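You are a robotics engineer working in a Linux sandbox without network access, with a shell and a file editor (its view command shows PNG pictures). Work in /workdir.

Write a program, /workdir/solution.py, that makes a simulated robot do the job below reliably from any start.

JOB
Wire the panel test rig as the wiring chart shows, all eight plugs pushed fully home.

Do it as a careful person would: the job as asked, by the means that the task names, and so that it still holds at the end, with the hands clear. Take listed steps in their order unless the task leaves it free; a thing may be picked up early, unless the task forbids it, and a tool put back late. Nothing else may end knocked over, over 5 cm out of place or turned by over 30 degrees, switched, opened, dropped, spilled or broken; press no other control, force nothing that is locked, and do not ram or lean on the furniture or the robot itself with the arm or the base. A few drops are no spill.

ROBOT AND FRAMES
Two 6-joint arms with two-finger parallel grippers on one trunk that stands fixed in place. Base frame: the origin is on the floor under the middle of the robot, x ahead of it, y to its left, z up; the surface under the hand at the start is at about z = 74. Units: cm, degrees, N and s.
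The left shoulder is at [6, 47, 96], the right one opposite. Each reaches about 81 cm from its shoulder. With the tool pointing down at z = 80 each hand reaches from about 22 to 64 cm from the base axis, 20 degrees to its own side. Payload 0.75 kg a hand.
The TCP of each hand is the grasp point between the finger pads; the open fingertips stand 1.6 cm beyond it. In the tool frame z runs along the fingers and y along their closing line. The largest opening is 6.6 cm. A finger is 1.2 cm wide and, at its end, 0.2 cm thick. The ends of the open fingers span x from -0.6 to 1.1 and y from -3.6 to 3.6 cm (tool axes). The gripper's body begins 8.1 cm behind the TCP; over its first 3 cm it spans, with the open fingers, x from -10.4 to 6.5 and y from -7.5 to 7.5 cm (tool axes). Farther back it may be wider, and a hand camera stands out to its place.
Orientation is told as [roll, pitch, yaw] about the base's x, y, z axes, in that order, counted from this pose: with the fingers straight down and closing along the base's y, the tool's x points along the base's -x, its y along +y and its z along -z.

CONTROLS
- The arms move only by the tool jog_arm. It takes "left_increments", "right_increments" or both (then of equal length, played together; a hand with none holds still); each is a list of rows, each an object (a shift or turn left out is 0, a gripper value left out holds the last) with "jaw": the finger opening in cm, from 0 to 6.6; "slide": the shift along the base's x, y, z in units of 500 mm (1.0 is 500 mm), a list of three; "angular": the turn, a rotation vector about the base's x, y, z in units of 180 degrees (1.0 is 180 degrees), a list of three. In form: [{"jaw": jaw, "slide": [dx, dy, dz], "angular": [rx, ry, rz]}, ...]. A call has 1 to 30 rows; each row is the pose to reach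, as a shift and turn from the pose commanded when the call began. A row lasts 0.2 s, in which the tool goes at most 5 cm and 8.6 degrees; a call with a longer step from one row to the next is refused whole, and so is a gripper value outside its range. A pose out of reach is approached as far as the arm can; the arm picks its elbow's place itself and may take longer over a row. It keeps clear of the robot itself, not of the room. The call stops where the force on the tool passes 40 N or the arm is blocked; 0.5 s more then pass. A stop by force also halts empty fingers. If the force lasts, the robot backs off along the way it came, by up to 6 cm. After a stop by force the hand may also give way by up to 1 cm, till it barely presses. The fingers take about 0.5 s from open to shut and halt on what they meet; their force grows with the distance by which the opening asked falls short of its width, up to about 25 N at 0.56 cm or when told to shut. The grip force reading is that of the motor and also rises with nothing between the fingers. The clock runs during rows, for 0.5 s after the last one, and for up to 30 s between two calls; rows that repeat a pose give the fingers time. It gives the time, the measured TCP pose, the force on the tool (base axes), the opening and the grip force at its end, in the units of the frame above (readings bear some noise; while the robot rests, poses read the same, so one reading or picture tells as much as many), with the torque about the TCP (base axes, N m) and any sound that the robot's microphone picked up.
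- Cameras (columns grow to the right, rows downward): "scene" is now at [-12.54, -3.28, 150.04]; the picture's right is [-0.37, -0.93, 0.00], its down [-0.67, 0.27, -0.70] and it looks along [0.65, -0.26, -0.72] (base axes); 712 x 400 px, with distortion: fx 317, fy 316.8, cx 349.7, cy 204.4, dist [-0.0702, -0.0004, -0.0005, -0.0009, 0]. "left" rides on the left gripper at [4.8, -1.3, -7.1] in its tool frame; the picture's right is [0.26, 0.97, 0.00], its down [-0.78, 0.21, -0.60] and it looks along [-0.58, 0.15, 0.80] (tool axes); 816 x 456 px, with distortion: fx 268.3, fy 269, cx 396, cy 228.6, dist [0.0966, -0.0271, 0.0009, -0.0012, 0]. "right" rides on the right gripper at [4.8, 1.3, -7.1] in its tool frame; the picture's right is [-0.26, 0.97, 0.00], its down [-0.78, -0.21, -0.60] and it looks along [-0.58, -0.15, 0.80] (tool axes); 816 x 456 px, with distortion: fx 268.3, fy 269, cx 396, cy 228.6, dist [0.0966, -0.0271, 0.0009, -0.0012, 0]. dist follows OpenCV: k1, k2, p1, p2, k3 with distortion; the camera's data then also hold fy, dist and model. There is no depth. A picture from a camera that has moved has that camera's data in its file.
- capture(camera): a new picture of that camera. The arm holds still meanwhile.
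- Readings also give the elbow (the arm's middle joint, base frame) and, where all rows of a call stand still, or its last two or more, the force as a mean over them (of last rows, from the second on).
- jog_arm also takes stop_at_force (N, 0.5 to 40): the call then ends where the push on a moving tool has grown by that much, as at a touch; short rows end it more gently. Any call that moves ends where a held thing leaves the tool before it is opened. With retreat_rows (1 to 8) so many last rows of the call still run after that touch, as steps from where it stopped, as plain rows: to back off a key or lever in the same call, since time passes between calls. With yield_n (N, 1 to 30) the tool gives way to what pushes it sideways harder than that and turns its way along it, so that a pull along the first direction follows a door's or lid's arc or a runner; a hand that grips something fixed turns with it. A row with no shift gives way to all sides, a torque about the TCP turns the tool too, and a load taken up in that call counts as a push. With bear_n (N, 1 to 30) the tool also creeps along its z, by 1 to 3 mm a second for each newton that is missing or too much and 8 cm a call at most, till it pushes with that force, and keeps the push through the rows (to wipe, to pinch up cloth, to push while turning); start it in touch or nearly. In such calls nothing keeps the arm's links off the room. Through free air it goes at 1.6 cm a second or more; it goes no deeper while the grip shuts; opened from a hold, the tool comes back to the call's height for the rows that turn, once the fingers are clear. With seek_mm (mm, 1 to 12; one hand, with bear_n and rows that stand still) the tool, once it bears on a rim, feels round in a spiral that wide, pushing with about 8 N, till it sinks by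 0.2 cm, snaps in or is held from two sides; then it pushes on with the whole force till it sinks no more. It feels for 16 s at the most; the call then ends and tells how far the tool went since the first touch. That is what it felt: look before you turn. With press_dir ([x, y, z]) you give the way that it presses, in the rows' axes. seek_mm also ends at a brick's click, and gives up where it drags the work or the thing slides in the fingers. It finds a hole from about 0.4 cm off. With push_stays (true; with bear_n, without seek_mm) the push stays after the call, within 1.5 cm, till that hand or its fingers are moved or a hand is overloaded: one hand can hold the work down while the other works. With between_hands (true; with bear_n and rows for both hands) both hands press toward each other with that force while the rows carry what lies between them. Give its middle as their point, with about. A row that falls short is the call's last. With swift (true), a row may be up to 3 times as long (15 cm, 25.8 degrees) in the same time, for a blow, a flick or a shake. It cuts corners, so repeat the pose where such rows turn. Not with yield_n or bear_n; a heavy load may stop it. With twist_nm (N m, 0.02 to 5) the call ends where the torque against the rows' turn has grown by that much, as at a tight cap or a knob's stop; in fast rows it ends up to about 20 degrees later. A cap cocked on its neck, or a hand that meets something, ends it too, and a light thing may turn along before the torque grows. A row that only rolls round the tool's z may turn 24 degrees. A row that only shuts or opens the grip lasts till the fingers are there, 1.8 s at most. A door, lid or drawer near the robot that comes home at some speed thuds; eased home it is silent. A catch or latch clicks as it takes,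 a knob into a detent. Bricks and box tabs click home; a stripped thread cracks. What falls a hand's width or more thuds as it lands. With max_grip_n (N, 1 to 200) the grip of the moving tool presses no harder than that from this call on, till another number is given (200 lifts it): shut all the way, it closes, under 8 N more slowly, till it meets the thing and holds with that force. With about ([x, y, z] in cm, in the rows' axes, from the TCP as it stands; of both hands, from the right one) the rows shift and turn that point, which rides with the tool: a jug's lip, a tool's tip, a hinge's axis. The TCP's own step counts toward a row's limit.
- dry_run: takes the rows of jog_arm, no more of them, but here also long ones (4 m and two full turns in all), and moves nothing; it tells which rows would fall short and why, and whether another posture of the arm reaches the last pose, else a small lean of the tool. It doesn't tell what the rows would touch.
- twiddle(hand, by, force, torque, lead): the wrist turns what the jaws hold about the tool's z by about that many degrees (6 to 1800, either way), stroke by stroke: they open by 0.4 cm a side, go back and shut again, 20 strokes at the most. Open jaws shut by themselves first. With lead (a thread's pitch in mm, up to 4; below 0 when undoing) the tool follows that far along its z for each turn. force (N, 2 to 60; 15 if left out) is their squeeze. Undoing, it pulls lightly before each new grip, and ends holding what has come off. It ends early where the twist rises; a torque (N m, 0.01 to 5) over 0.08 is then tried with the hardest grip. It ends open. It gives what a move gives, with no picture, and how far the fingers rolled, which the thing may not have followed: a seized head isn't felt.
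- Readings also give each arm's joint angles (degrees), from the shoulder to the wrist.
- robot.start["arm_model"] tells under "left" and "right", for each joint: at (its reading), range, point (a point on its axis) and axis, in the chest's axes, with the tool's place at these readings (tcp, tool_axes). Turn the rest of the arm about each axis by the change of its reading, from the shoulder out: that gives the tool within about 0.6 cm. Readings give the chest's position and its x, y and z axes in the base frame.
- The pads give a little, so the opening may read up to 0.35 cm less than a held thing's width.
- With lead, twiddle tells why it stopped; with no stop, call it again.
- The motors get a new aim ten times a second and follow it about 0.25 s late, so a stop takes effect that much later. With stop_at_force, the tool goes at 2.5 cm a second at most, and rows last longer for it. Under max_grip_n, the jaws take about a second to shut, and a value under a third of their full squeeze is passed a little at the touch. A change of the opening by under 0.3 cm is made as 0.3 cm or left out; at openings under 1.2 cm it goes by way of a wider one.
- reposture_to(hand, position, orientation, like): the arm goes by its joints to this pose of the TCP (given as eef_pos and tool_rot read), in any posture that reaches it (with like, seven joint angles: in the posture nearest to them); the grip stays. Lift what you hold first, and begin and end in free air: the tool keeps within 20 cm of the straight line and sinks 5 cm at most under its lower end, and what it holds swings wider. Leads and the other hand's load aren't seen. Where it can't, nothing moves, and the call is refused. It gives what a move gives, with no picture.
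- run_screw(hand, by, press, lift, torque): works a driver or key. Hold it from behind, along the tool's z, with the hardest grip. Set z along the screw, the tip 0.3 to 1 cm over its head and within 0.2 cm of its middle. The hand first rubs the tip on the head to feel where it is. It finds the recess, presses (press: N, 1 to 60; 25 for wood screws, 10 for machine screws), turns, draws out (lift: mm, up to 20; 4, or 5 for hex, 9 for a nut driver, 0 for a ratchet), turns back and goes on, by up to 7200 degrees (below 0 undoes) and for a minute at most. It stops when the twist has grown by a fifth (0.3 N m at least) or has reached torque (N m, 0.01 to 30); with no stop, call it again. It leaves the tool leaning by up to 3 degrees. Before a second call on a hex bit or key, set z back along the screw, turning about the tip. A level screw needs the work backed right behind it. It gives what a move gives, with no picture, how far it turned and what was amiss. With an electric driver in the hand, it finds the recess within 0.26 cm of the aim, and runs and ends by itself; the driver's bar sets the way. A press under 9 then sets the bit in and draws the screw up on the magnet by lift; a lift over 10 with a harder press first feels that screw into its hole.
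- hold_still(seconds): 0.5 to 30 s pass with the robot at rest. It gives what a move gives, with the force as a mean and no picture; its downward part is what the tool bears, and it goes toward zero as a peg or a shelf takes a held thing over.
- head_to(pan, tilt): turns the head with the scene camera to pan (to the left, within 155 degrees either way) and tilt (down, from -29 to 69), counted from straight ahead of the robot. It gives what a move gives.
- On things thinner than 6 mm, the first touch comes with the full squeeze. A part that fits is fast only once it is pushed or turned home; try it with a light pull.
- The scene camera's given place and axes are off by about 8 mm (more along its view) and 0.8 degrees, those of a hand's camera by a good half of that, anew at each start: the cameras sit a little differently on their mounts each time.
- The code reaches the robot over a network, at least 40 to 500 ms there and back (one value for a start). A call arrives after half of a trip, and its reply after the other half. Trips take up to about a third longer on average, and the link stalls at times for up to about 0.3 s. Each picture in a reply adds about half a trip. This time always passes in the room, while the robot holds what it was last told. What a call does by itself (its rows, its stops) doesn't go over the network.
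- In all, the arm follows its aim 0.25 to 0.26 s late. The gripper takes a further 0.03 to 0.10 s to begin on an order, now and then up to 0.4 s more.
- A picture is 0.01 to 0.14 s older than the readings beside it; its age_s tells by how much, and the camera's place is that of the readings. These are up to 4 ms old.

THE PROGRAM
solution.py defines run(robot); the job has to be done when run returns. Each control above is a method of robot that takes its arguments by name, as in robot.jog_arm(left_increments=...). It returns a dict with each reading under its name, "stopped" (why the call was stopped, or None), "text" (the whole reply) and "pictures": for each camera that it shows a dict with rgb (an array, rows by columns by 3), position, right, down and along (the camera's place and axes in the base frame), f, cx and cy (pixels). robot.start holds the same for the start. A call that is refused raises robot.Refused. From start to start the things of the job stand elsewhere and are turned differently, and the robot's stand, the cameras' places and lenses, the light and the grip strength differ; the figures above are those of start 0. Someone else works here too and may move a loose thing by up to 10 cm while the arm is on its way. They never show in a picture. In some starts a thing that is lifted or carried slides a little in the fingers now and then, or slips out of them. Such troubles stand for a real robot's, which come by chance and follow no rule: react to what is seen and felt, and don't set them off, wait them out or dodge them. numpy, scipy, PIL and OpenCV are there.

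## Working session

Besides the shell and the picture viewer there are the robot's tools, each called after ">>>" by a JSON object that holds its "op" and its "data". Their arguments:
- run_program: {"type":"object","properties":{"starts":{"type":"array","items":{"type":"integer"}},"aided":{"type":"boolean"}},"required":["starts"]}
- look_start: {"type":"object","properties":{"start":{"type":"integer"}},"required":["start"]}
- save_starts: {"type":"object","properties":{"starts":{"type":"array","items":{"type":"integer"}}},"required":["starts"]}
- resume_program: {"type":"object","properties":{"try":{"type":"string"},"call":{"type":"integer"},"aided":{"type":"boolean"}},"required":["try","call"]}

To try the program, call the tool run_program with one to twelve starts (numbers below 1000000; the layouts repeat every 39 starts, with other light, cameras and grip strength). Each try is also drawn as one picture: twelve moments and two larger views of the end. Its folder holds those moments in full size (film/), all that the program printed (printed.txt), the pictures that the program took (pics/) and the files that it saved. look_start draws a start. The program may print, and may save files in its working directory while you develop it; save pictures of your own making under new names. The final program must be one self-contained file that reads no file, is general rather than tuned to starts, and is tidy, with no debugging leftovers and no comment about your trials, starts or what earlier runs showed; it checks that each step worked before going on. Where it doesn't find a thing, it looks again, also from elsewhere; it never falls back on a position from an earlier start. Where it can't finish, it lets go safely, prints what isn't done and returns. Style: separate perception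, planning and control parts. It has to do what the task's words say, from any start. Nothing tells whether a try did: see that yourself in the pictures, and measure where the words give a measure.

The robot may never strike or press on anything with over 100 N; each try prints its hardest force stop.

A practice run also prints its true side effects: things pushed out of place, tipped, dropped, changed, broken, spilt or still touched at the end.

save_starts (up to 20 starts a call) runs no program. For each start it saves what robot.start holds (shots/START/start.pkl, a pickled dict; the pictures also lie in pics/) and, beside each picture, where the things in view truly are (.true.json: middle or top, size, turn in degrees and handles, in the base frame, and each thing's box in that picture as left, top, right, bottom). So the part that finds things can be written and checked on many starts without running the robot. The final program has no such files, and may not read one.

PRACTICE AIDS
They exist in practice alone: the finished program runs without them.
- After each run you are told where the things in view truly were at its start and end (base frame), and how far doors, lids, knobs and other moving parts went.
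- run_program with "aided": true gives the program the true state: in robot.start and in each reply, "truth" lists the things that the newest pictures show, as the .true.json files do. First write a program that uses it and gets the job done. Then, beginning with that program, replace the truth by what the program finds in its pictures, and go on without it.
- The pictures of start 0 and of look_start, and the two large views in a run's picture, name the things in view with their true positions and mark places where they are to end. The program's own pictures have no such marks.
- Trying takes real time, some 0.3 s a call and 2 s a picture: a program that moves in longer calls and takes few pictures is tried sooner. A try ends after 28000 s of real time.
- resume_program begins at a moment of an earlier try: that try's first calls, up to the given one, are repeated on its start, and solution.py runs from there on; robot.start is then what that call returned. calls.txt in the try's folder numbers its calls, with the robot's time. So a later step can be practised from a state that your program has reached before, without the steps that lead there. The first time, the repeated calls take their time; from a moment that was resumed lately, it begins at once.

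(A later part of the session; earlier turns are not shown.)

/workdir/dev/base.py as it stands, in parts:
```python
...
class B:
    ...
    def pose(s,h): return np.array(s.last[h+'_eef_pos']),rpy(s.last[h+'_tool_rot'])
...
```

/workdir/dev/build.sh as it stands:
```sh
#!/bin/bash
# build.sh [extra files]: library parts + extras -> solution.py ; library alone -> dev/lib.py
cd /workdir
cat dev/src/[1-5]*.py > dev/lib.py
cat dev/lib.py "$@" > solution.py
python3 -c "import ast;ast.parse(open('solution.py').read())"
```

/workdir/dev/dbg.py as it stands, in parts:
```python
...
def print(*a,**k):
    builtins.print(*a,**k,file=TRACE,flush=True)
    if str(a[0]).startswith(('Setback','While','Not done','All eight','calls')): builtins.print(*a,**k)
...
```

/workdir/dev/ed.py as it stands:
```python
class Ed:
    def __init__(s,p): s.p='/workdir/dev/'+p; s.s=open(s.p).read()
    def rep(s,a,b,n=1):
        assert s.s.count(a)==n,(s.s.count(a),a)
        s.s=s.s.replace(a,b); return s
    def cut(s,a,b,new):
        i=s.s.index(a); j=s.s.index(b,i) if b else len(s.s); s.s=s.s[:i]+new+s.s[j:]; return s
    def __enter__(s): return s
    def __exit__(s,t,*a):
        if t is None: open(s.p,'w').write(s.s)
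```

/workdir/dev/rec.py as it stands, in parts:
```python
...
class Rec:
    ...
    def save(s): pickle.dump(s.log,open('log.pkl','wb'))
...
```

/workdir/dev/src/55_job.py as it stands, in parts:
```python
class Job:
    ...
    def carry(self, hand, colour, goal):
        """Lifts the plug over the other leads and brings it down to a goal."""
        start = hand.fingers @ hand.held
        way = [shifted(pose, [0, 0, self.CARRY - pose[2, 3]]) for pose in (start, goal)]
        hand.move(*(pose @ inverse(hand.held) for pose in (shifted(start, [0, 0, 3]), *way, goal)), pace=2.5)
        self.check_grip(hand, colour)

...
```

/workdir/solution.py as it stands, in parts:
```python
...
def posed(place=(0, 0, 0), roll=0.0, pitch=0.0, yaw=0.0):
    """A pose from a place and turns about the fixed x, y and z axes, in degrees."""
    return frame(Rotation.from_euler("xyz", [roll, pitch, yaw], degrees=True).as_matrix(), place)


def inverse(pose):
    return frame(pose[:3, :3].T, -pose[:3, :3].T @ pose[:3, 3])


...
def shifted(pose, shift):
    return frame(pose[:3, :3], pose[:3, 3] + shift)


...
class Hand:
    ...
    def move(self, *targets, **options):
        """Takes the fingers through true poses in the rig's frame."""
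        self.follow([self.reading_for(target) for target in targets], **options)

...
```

>>> {"op": "run_program", "data": {"starts": [130,131,132,133,134,135,136,137], "aided": false}}

```text
start 130: the program ran to its end; ended at 756 s after 462 calls; force stops 0; side effects: none; picture: runs/029_start130/film.png
truly, at the start (base frame, cm): blue signal lead middle [38.7, 9.5, 75.3]; blue plug middle [48.8, 14.0, 75.6], turned -90.0 degrees; blue plug middle [48.8, 5.0, 75.6], turned -90.0 degrees; red power lead middle [38.7, -8.5, 75.3]; red plug middle [48.9, -4.0, 75.6], turned -90.0 degrees; red plug middle [48.9, -13.0, 75.6], turned -90.0 degrees; white lamp lead middle [38.7, -26.5, 75.3]; white plug middle [48.8, -22.0, 75.6], turned -90.0 degrees; white plug middle [48.8, -31.0, 75.6], turned -90.0 degrees; yellow keypad lead middle [38.7, -44.5, 75.3]; yellow plug middle [49.1, -40.0, 75.6], turned -90.0 degrees; yellow plug middle [49.1, -49.0, 75.6], turned -90.0 degrees; panel test rig middle [47.8, -17.5, 78.3], turned -90.0 degrees
truly, at the end (base frame, cm): blue signal lead middle [46.7, -27.5, 76.5]; blue plug middle [56.4, -19.4, 78.2], turned -90.0 degrees; blue plug middle [56.4, -35.5, 78.2], turned -91.0 degrees; red power lead middle [46.8, 0.6, 76.3]; red plug middle [56.3, 9.9, 78.2], turned -89.0 degrees; red plug middle [56.4, -8.6, 78.2], turned -90.0 degrees; white lamp lead middle [46.8, -33.6, 76.8]; white plug middle [56.4, -24.8, 78.2], turned -90.0 degrees; white plug middle [56.5, -42.6, 78.3], turned -90.0 degrees; yellow keypad lead middle [46.4, -6.9, 76.7]; yellow plug middle [56.6, -0.1, 78.2], turned -89.0 degrees; yellow plug middle [56.6, -13.8, 78.2], turned -90.0 degrees; panel test rig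 middle [48.9, -17.6, 78.3], turned -90.0 degrees
All eight plugs are home.

start 131: the program ran to its end; ended at 604 s after 343 calls; force stops 0; side effects: none; picture: runs/029_start131/film.png
truly, at the start (base frame, cm): blue signal lead middle [33.7, 24.5, 75.3]; blue plug middle [43.8, 29.0, 75.6], turned -90.0 degrees; blue plug middle [43.8, 20.0, 75.6], turned -90.0 degrees; red power lead middle [33.7, 6.5, 75.3]; red plug middle [43.9, 11.0, 75.6], turned -90.0 degrees; red plug middle [43.9, 2.0, 75.6], turned -90.0 degrees; white lamp lead middle [33.7, -11.5, 75.3]; white plug middle [43.9, -7.0, 75.6], turned -90.0 degrees; white plug middle [43.9, -16.0, 75.6], turned -90.0 degrees; yellow keypad lead middle [33.7, -29.5, 75.3]; yellow plug middle [44.1, -25.0, 75.6], turned -90.0 degrees; yellow plug middle [44.1, -34.0, 75.6], turned -90.0 degrees; panel test rig middle [42.8, -2.5, 78.3], turned -90.0 degrees; wiring chart middle [72.5, -4.9, 87.3], turned -90.0 degrees
truly, at the end (base frame, cm): blue signal lead middle [40.7, -12.6, 76.5]; blue plug middle [50.4, -4.3, 78.2], turned -89.0 degrees; blue plug middle [50.4, -20.5, 78.2], turned -90.0 degrees; red power lead middle [40.9, 15.9, 76.4]; red plug middle [50.4, 25.0, 78.2], turned -90.0 degrees; red plug middle [50.4, 6.5, 78.2], turned -90.0 degrees; white lamp lead middle [40.8, -18.4, 76.6]; white plug middle [50.4, -9.7, 78.2], turned -90.0 degrees; white plug middle [50.4, -27.5, 78.2], turned -90.0 degrees; yellow keypad lead middle [40.5, 8.1, 76.5]; yellow plug middle [50.6, 15.0, 78.2], turned -90.0 degrees; yellow plug middle [50.6, 1.3, 78.2], turned -90.0 degrees; panel test rig middle [42.9, -2.5, 78.3], turned -90.0 degrees
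All eight plugs are home.

start 132: the program ran to its end; ended at 571 s after 340 calls; force stops 0; side effects: none; picture: runs/029_start132/film.png
truly, at the start (base frame, cm): blue signal lead middle [37.8, 4.6, 75.3]; blue plug middle [47.9, 9.3, 75.6], turned -89.0 degrees; blue plug middle [48.0, 0.3, 75.6], turned -89.0 degrees; red power lead middle [38.0, -13.4, 75.3]; red plug middle [48.2, -8.7, 75.6], turned -89.0 degrees; red plug middle [48.3, -17.7, 75.6], turned -89.0 degrees; white lamp lead middle [38.3, -31.4, 75.3]; white plug middle [48.4, -26.7, 75.6], turned -89.0 degrees; white plug middle [48.6, -35.7, 75.6], turned -89.0 degrees; yellow keypad lead middle [38.6, -49.4, 75.3]; yellow plug middle [49.0, -44.7, 75.6], turned -89.0 degrees; yellow plug middle [49.1, -53.7, 75.6], turned -89.0 degrees; panel test rig middle [47.3, -22.2, 78.3], turned -89.0 degrees
truly, at the end (base frame, cm): blue signal lead middle [45.3, -32.5, 76.5]; blue plug middle [54.9, -24.0, 78.2], turned -88.0 degrees; blue plug middle [55.2, -40.1, 78.2], turned -89.0 degrees; red power lead middle [45.1, -4.0, 76.5]; red plug middle [54.5, 5.4, 78.2], turned -89.0 degrees; red plug middle [54.8, -13.1, 78.2], turned -90.0 degrees; white lamp lead middle [45.5, -38.1, 76.6]; white plug middle [55.0, -29.3, 78.2], turned -89.0 degrees; white plug middle [55.3, -47.1, 78.2], turned -89.0 degrees; yellow keypad lead middle [44.8, -11.7, 76.6]; yellow plug middle [54.9, -4.6, 78.2], turned -89.0 degrees; yellow plug middle [55.0, -18.3, 78.2], turned -89.0 degrees; panel test rig middle [47.3, -22.2, 78.3], turned -89.0 degrees
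All eight plugs are home.

start 133: the program ran to its end; ended at 548 s after 332 calls; force stops 0; side effects: none; picture: runs/029_start133/film.png
truly, at the start (base frame, cm): blue signal lead middle [29.8, 14.5, 75.3]; blue plug middle [40.1, 18.7, 75.6], turned -92.0 degrees; blue plug middle [39.9, 9.7, 75.6], turned -91.0 degrees; red power lead middle [29.3, -3.5, 75.3]; red plug middle [39.7, 0.7, 75.6], turned -92.0 degrees; red plug middle [39.4, -8.3, 75.6], turned -91.0 degrees; white lamp lead middle [28.9, -21.5, 75.3]; white plug middle [39.2, -17.3, 75.6], turned -92.0 degrees; white plug middle [38.9, -26.3, 75.6], turned -91.0 degrees; yellow keypad lead middle [28.4, -39.5, 75.3]; yellow plug middle [38.9, -35.3, 75.6], turned -92.0 degrees; yellow plug middle [38.7, -44.3, 75.6], turned -91.0 degrees; panel test rig middle [38.2, -12.7, 78.3], turned -92.0 degrees; wiring chart middle [68.9, -17.0, 87.3], turned -95.0 degrees
truly, at the end (base frame, cm): blue signal lead middle [35.8, -22.7, 76.5]; blue plug middle [45.8, -14.8, 78.2], turned -91.0 degrees; blue plug middle [45.3, -30.9, 78.2], turned -93.0 degrees; red power lead middle [36.8, 5.5, 76.4]; red plug middle [46.6, 14.5, 78.2], turned -91.0 degrees; red plug middle [46.1, -3.9, 78.2], turned -92.0 degrees; white lamp lead middle [35.7, -28.6, 76.9]; white plug middle [45.6, -20.1, 78.2], turned -92.0 degrees; white plug middle [45.1, -37.9, 78.3], turned -92.0 degrees; yellow keypad lead middle [36.2, -2.0, 76.7]; yellow plug middle [46.5, 4.6, 78.2], turned -91.0 degrees; yellow plug middle [46.2, -9.1, 78.2], turned -92.0 degrees; panel test rig middle [38.3, -12.7, 78.3], turned -92.0 degrees
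All eight plugs are home.

start 134: the program ran to its end; ended at 604 s after 329 calls; force stops 0; side effects: none; picture: runs/029_start134/film.png
truly, at the start (base frame, cm): blue signal lead middle [32.0, 14.2, 75.3]; blue plug middle [42.0, 18.9, 75.6], turned -89.0 degrees; blue plug middle [42.2, 9.9, 75.6], turned -89.0 degrees; red power lead middle [32.4, -3.9, 75.3]; red plug middle [42.5, 0.9, 75.6], turned -89.0 degrees; red plug middle [42.7, -8.1, 75.6], turned -89.0 degrees; white lamp lead middle [32.7, -21.8, 75.3]; white plug middle [42.8, -17.1, 75.6], turned -89.0 degrees; white plug middle [43.0, -26.1, 75.6], turned -89.0 degrees; yellow keypad lead middle [33.1, -39.8, 75.3]; yellow plug middle [43.5, -35.1, 75.6], turned -89.0 degrees; yellow plug middle [43.7, -44.1, 75.6], turned -89.0 degrees; panel test rig middle [41.7, -12.6, 78.3], turned -89.0 degrees; wiring chart middle [73.9, -9.8, 87.3], turned -86.0 degrees
truly, at the end (base frame, cm): blue signal lead middle [39.8, -22.7, 76.5]; blue plug middle [49.3, -14.3, 78.2], turned -89.0 degrees; blue plug middle [49.7, -30.5, 78.2], turned -89.0 degrees; red power lead middle [39.4, 5.5, 76.4]; red plug middle [48.7, 15.0, 78.2], turned -88.0 degrees; red plug middle [49.1, -3.5, 78.2], turned -89.0 degrees; white lamp lead middle [40.0, -28.6, 76.7]; white plug middle [49.4, -19.7, 78.2], turned -89.0 degrees; white plug middle [49.8, -37.5, 78.3], turned -89.0 degrees; yellow keypad lead middle [39.1, -2.0, 76.7]; yellow plug middle [49.1, 5.0, 78.2], turned -89.0 degrees; yellow plug middle [49.4, -8.7, 78.2], turned -89.0 degrees; panel test rig middle [41.7, -12.6, 78.3], turned -89.0 degrees
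All eight plugs are home.

start 135: the program ran to its end; ended at 610 s after 367 calls; force stops 0; side effects: none; picture: runs/029_start135/film.png
truly, at the start (base frame, cm): blue signal lead middle [28.7, 14.5, 75.3]; blue plug middle [38.8, 19.0, 75.6], turned -90.0 degrees; blue plug middle [38.8, 10.0, 75.6], turned -90.0 degrees; red power lead middle [28.7, -3.5, 75.3]; red plug middle [38.9, 1.0, 75.6], turned -90.0 degrees; red plug middle [38.9, -8.0, 75.6], turned -90.0 degrees; white lamp lead middle [28.7, -21.5, 75.3]; white plug middle [38.8, -17.0, 75.6], turned -90.0 degrees; white plug middle [38.8, -26.0, 75.6], turned -90.0 degrees; yellow keypad lead middle [28.7, -39.5, 75.3]; yellow plug middle [39.1, -35.0, 75.6], turned -90.0 degrees; yellow plug middle [39.1, -44.0, 75.6], turned -90.0 degrees; panel test rig middle [37.8, -12.5, 78.3], turned -90.0 degrees
truly, at the end (base frame, cm): blue signal lead middle [35.6, -22.7, 76.5]; blue plug middle [45.4, -14.3, 78.2], turned -88.0 degrees; blue plug middle [45.4, -30.5, 78.2], turned -91.0 degrees; red power lead middle [35.9, 5.7, 76.4]; red plug middle [45.4, 15.0, 78.2], turned -90.0 degrees; red plug middle [45.4, -3.5, 78.2], turned -91.0 degrees; white lamp lead middle [35.8, -28.4, 76.8]; white plug middle [45.4, -19.7, 78.2], turned -90.0 degrees; white plug middle [45.4, -37.5, 78.3], turned -90.0 degrees; yellow keypad lead middle [35.5, -1.9, 76.6]; yellow plug middle [45.7, 5.0, 78.2], turned -90.0 degrees; yellow plug middle [45.7, -8.7, 78.2], turned -90.0 degrees; panel test rig middle [37.9, -12.5, 78.3], turned -90.0 degrees
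All eight plugs are home.

start 136: the program ran to its end; ended at 620 s after 354 calls; force stops 0; side effects: none; picture: runs/029_start136/film.png
truly, at the start (base frame, cm): blue signal lead middle [40.7, 6.0, 75.3]; blue plug middle [50.9, 10.5, 75.6], turned -90.0 degrees; blue plug middle [50.9, 1.5, 75.6], turned -90.0 degrees; red power lead middle [40.7, -12.1, 75.3]; red plug middle [50.9, -7.5, 75.6], turned -90.0 degrees; red plug middle [50.9, -16.5, 75.6], turned -90.0 degrees; white lamp lead middle [40.7, -30.0, 75.3]; white plug middle [50.9, -25.5, 75.6], turned -90.0 degrees; white plug middle [50.9, -34.5, 75.6], turned -90.0 degrees; yellow keypad lead middle [40.8, -48.0, 75.3]; yellow plug middle [51.2, -43.5, 75.6], turned -90.0 degrees; yellow plug middle [51.2, -52.5, 75.6], turned -90.0 degrees; panel test rig middle [49.9, -21.0, 78.3], turned -90.0 degrees
truly, at the end (base frame, cm): blue signal lead middle [47.7, -31.2, 76.5]; blue plug middle [57.5, -22.8, 78.2], turned -90.0 degrees; blue plug middle [57.5, -39.0, 78.2], turned -91.0 degrees; red power lead middle [47.9, -2.9, 76.3]; red plug middle [57.4, 6.5, 78.2], turned -90.0 degrees; red plug middle [57.5, -12.0, 78.2], turned -90.0 degrees; white lamp lead middle [47.9, -36.9, 76.7]; white plug middle [57.5, -28.2, 78.2], turned -90.0 degrees; white plug middle [57.5, -46.0, 78.2], turned -90.0 degrees; yellow keypad lead middle [47.5, -10.4, 76.7]; yellow plug middle [57.7, -3.5, 78.2], turned -90.0 degrees; yellow plug middle [57.7, -17.2, 78.2], turned -90.0 degrees; panel test rig middle [49.9, -21.0, 78.3], turned -90.0 degrees; wiring chart middle [77.9, -21.0, 87.3], turned -92.0 degrees
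All eight plugs are home.

start 137: the program ran to its end; ended at 588 s after 341 calls; force stops 0; side effects: none; picture: runs/029_start137/film.png
truly, at the start (base frame, cm): blue signal lead middle [27.1, 15.7, 75.3]; blue plug middle [37.1, 20.5, 75.6], turned -88.0 degrees; blue plug middle [37.4, 11.5, 75.6], turned -88.0 degrees; red power lead middle [27.5, -2.3, 75.3]; red plug middle [37.6, 2.5, 75.6], turned -89.0 degrees; red plug middle [37.9, -6.5, 75.6], turned -88.0 degrees; white lamp lead middle [28.0, -20.2, 75.3]; white plug middle [38.1, -15.5, 75.6], turned -88.0 degrees; white plug middle [38.3, -24.5, 75.6], turned -88.0 degrees; yellow keypad lead middle [28.5, -38.2, 75.3]; yellow plug middle [38.8, -33.5, 75.6], turned -89.0 degrees; yellow plug middle [39.0, -42.5, 75.6], turned -88.0 degrees; panel test rig middle [36.9, -11.0, 78.3], turned -88.0 degrees
truly, at the end (base frame, cm): blue signal lead middle [35.1, -21.0, 76.5]; blue plug middle [44.6, -12.6, 78.2], turned -88.0 degrees; blue plug middle [45.0, -28.7, 78.2], turned -90.0 degrees; red power lead middle [35.9, 9.7, 78.7]; red plug middle [43.9, 16.7, 78.2], turned -88.0 degrees; red plug middle [44.3, -1.7, 78.2], turned -91.0 degrees; white lamp lead middle [35.4, -26.9, 76.6]; white plug middle [44.8, -18.0, 78.2], turned -89.0 degrees; white plug middle [45.2, -35.8, 78.2], turned -89.0 degrees; yellow keypad lead middle [34.4, -0.5, 76.5]; yellow plug middle [44.4, 6.7, 78.2], turned -88.0 degrees; yellow plug middle [44.7, -7.0, 78.2], turned -89.0 degrees; panel test rig middle [37.0, -11.0, 78.3], turned -89.0 degrees
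All eight plugs are home.
```

View /workdir/runs/029_start137/film.png

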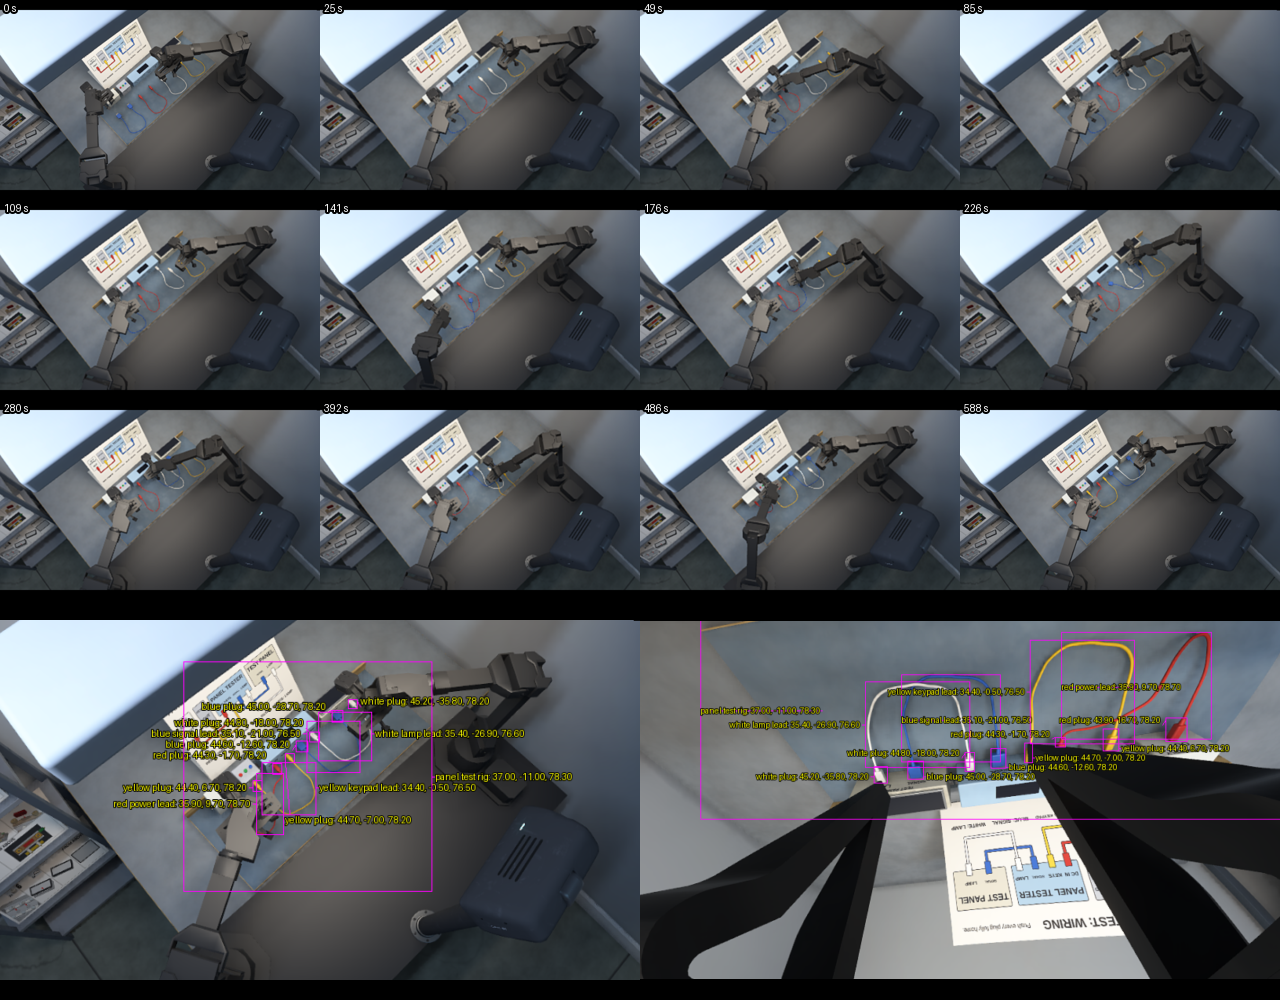

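```bash
cd /workdir && ls runs/029_start137/pics | grep png | tr '\n' ' '; python3 - <<'E'
from PIL import Image, ImageDraw
import glob,os
fs=[f for f in sorted(glob.glob('runs/029_start137/pics/*.png')) if '_left' in f]
print(len(fs))
W=Image.new('RGB',(408*4,228*((len(fs)+3)//4)))
for i,f in enumerate(fs):
    im=Image.open(f).convert('RGB').resize((408,228)); ImageDraw.Draw(im).text((4,4),os.path.basename(f),fill=(255,255,0))
    W.paste(im,((i%4)*408,(i//4)*228))
W.save('dev/chk137.png')
E
```

```text
000_left.png 000_right.png 000_scene.png 003_right.png 006_right.png 010_left.png 012_left.png 015_left.png 016_right.png 018_left.png 019_right.png 022_right.png 031_right.png 049_right.png 052_left.png 053_right.png 056_right.png 065_right.png 082_right.png 085_left.png 086_right.png 088_left.png 101_left.png 102_right.png 104_left.png 117_left.png 118_right.png 120_right.png 132_left.png 133_right.png 136_right.png 147_left.png 148_right.png 151_right.png 159_right.png 175_right.png 177_left.png 179_right.png 181_right.png 189_right.png 205_right.png 207_left.png 208_right.png 211_left.png 218_left.png 236_left.png 238_left.png 239_right.png 241_right.png 252_left.png 253_right.png 255_right.png 266_left.png 267_right.png 269_right.png 280_left.png 281_right.png 284_right.png 291_right.png 307_right.png 309_left.png 310_right.png 312_left.png 320_left.png 337_left.png 339_left.png 340_right.png 342_right.png 350_right.png 364_right.png 368_right.png 371_right.png 374_right.png 377_right.png 380_left.png 384_right.png 387_left.png 29
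```

View /workdir/dev/chk137.png

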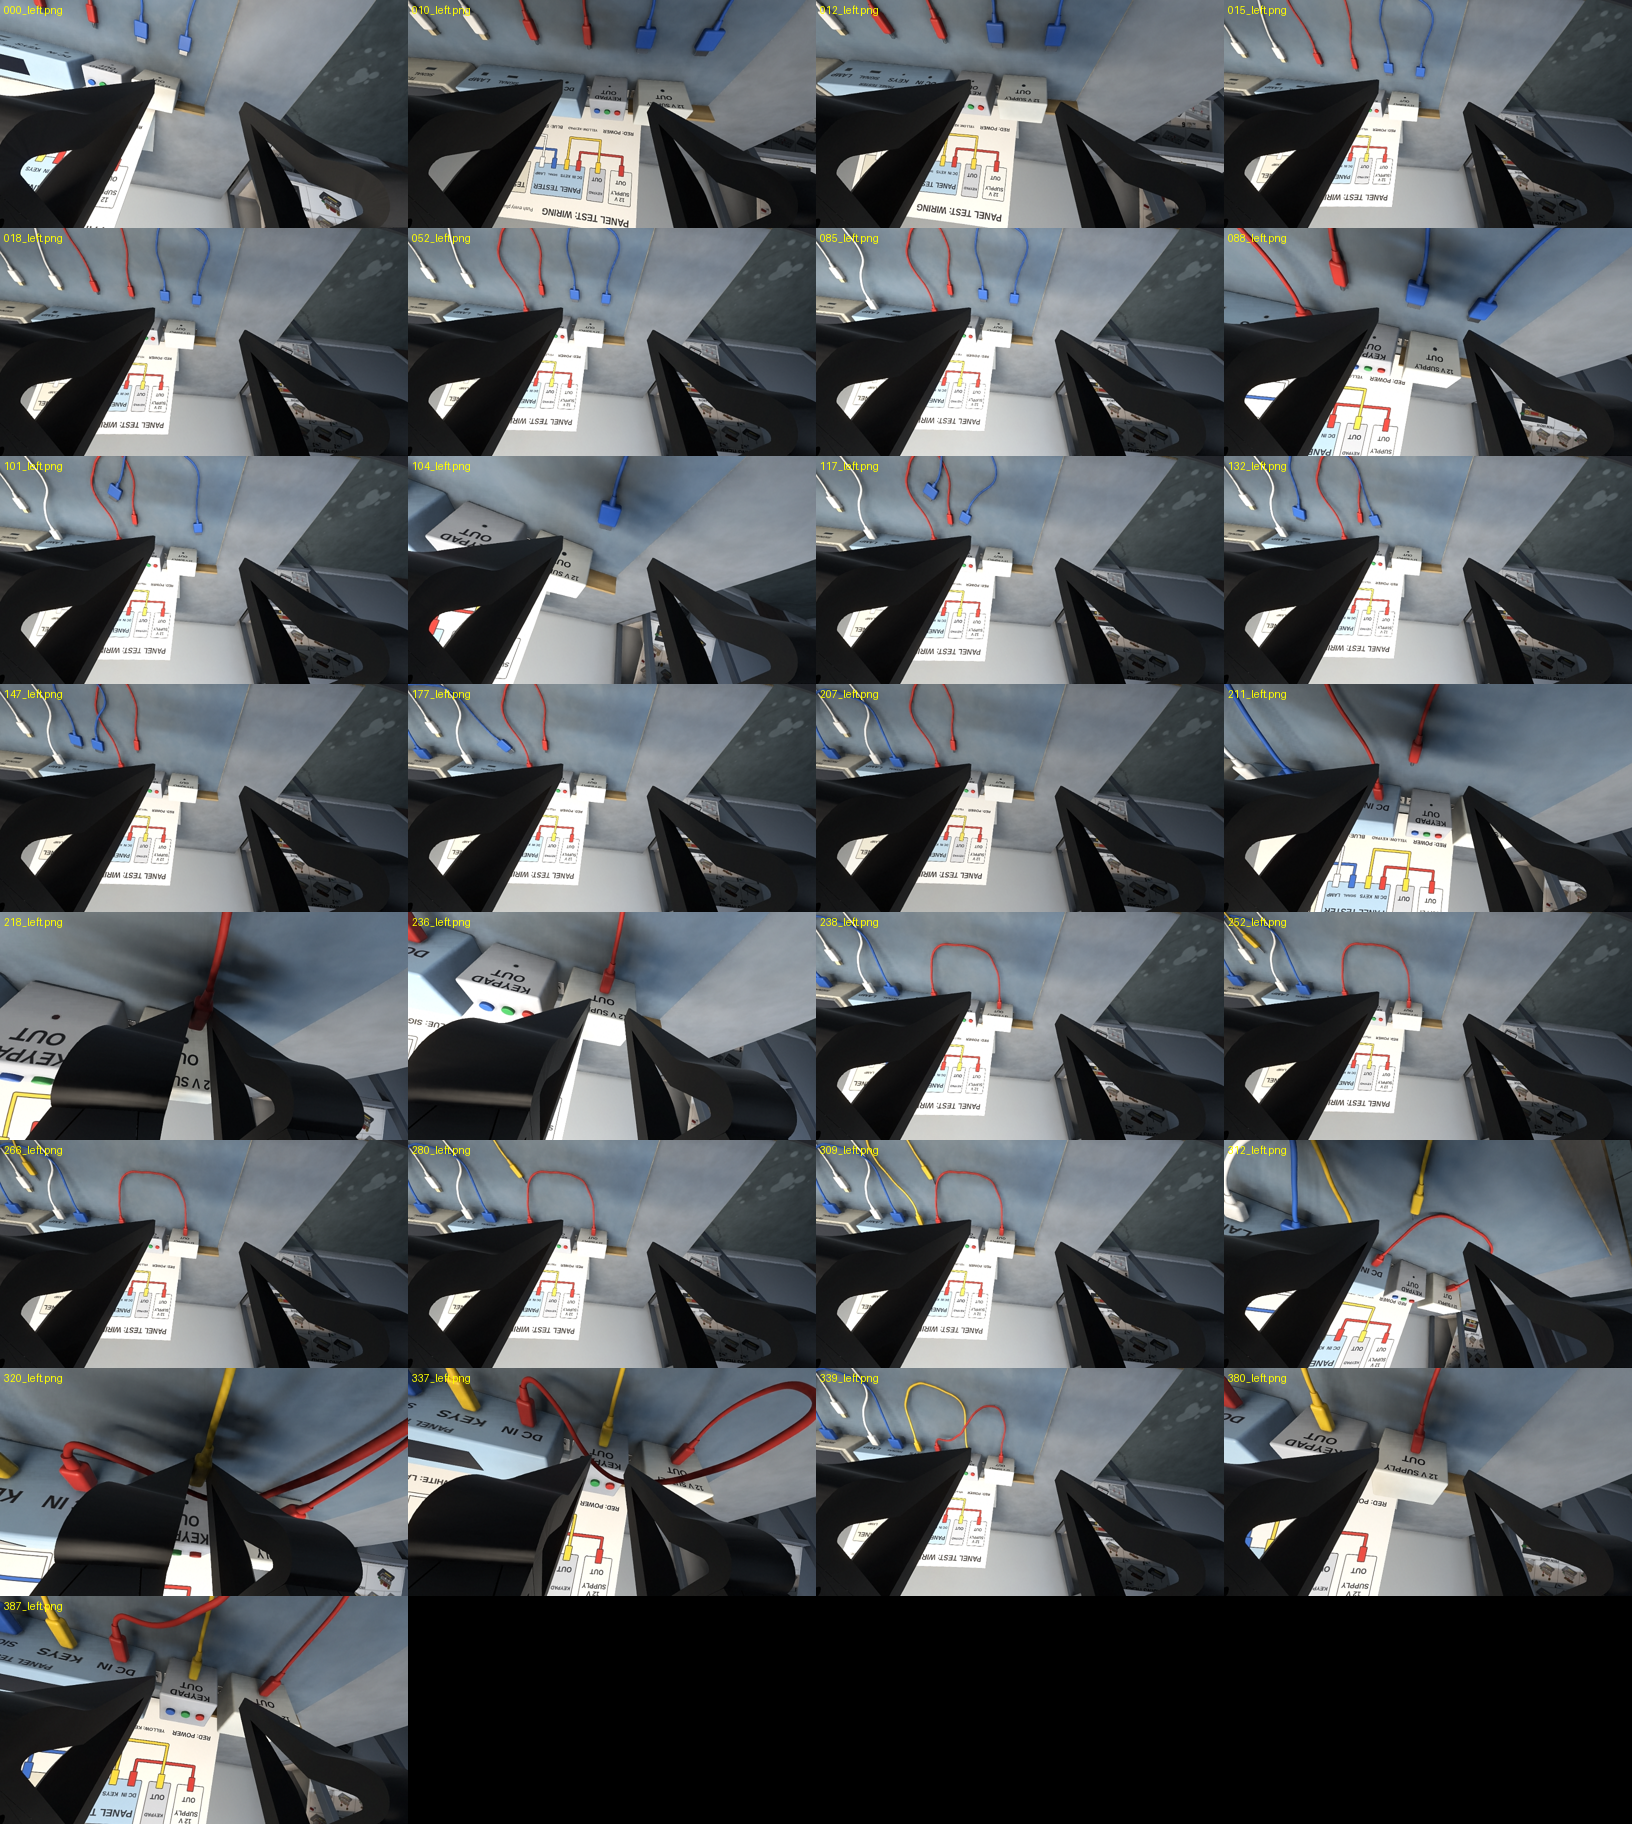

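```bash
cd /workdir && python3 - <<'E'
from PIL import Image, ImageDraw
d='runs/029_start137/pics/'
fs=['281_right.png','310_right.png','312_left.png','320_left.png']
W=Image.new('RGB',(816*2,456*2))
for i,f in enumerate(fs):
    im=Image.open(d+f).convert('RGB'); ImageDraw.Draw(im).text((4,4),f,fill=(255,255,0))
    W.paste(im,((i%2)*816,(i//2)*456))
W.save('dev/chk137.png')
E
```

```text
(no output)
```

View /workdir/dev/chk137.png

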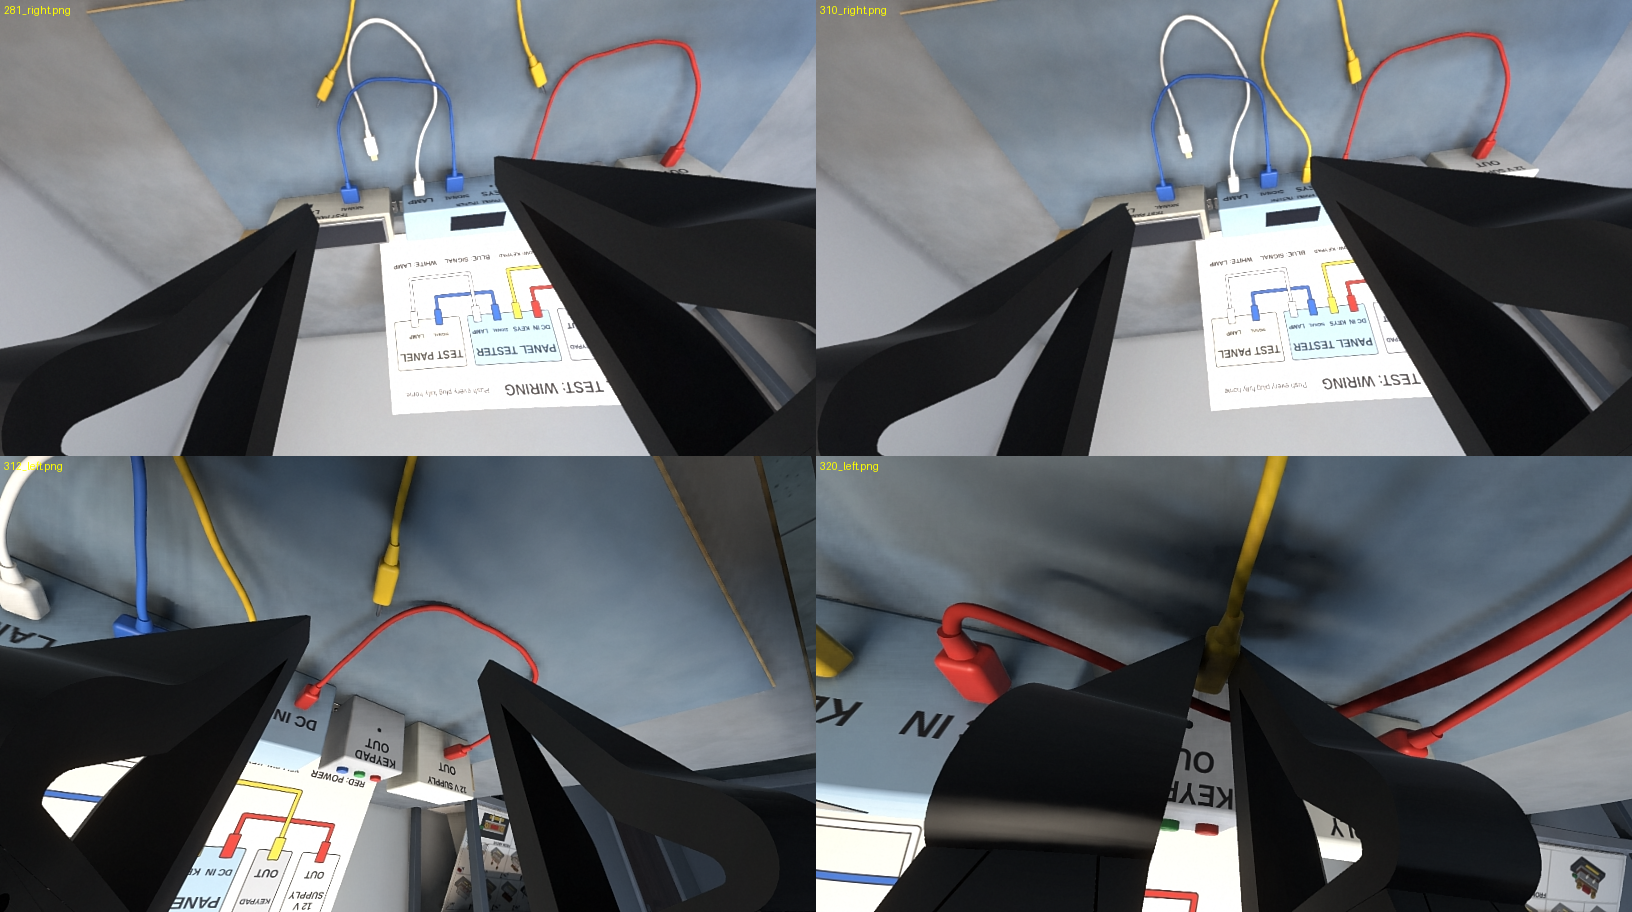

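```bash
cd /workdir && cp solution.py dev/solution_32of32.py && cd dev && python3 - <<'E'
from ed import Ed
with Ed('src/55_job.py') as e:
    e.rep('''        """Lifts the plug over the other leads and brings it down to a goal."""
        start = hand.fingers @ hand.held
        way = [shifted(pose, [0, 0, self.CARRY - pose[2, 3]]) for pose in (start, goal)]
        hand.move(*(pose @ inverse(hand.held) for pose in (shifted(start, [0, 0, 3]), *way, goal)), pace=2.5)
''','''        """Draws the plug's tip back from any cable, lifts it over the other leads and brings it down to a goal."""
        start = hand.fingers @ hand.held @ posed((-1.5, 0, 1.5))
        way = [shifted(pose, [0, 0, self.CARRY - pose[2, 3]]) for pose in (start, goal)]
        hand.move(*(pose @ inverse(hand.held) for pose in (start, *way, goal)), pace=2.5)
''')
E
cd /workdir && dev/build.sh && diff dev/solution_32of32.py solution.py; awk 'length>120' solution.py | wc -l
```

```text
1312,1313c1312,1313
<         """Lifts the plug over the other leads and brings it down to a goal."""
<         start = hand.fingers @ hand.held
---
>         """Draws the plug's tip back from any cable, lifts it over the other leads and brings it down to a goal."""
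>         start = hand.fingers @ hand.held @ posed((-1.5, 0, 1.5))
1315c1315
<         hand.move(*(pose @ inverse(hand.held) for pose in (shifted(start, [0, 0, 3]), *way, goal)), pace=2.5)
---
>         hand.move(*(pose @ inverse(hand.held) for pose in (start, *way, goal)), pace=2.5)
0
```

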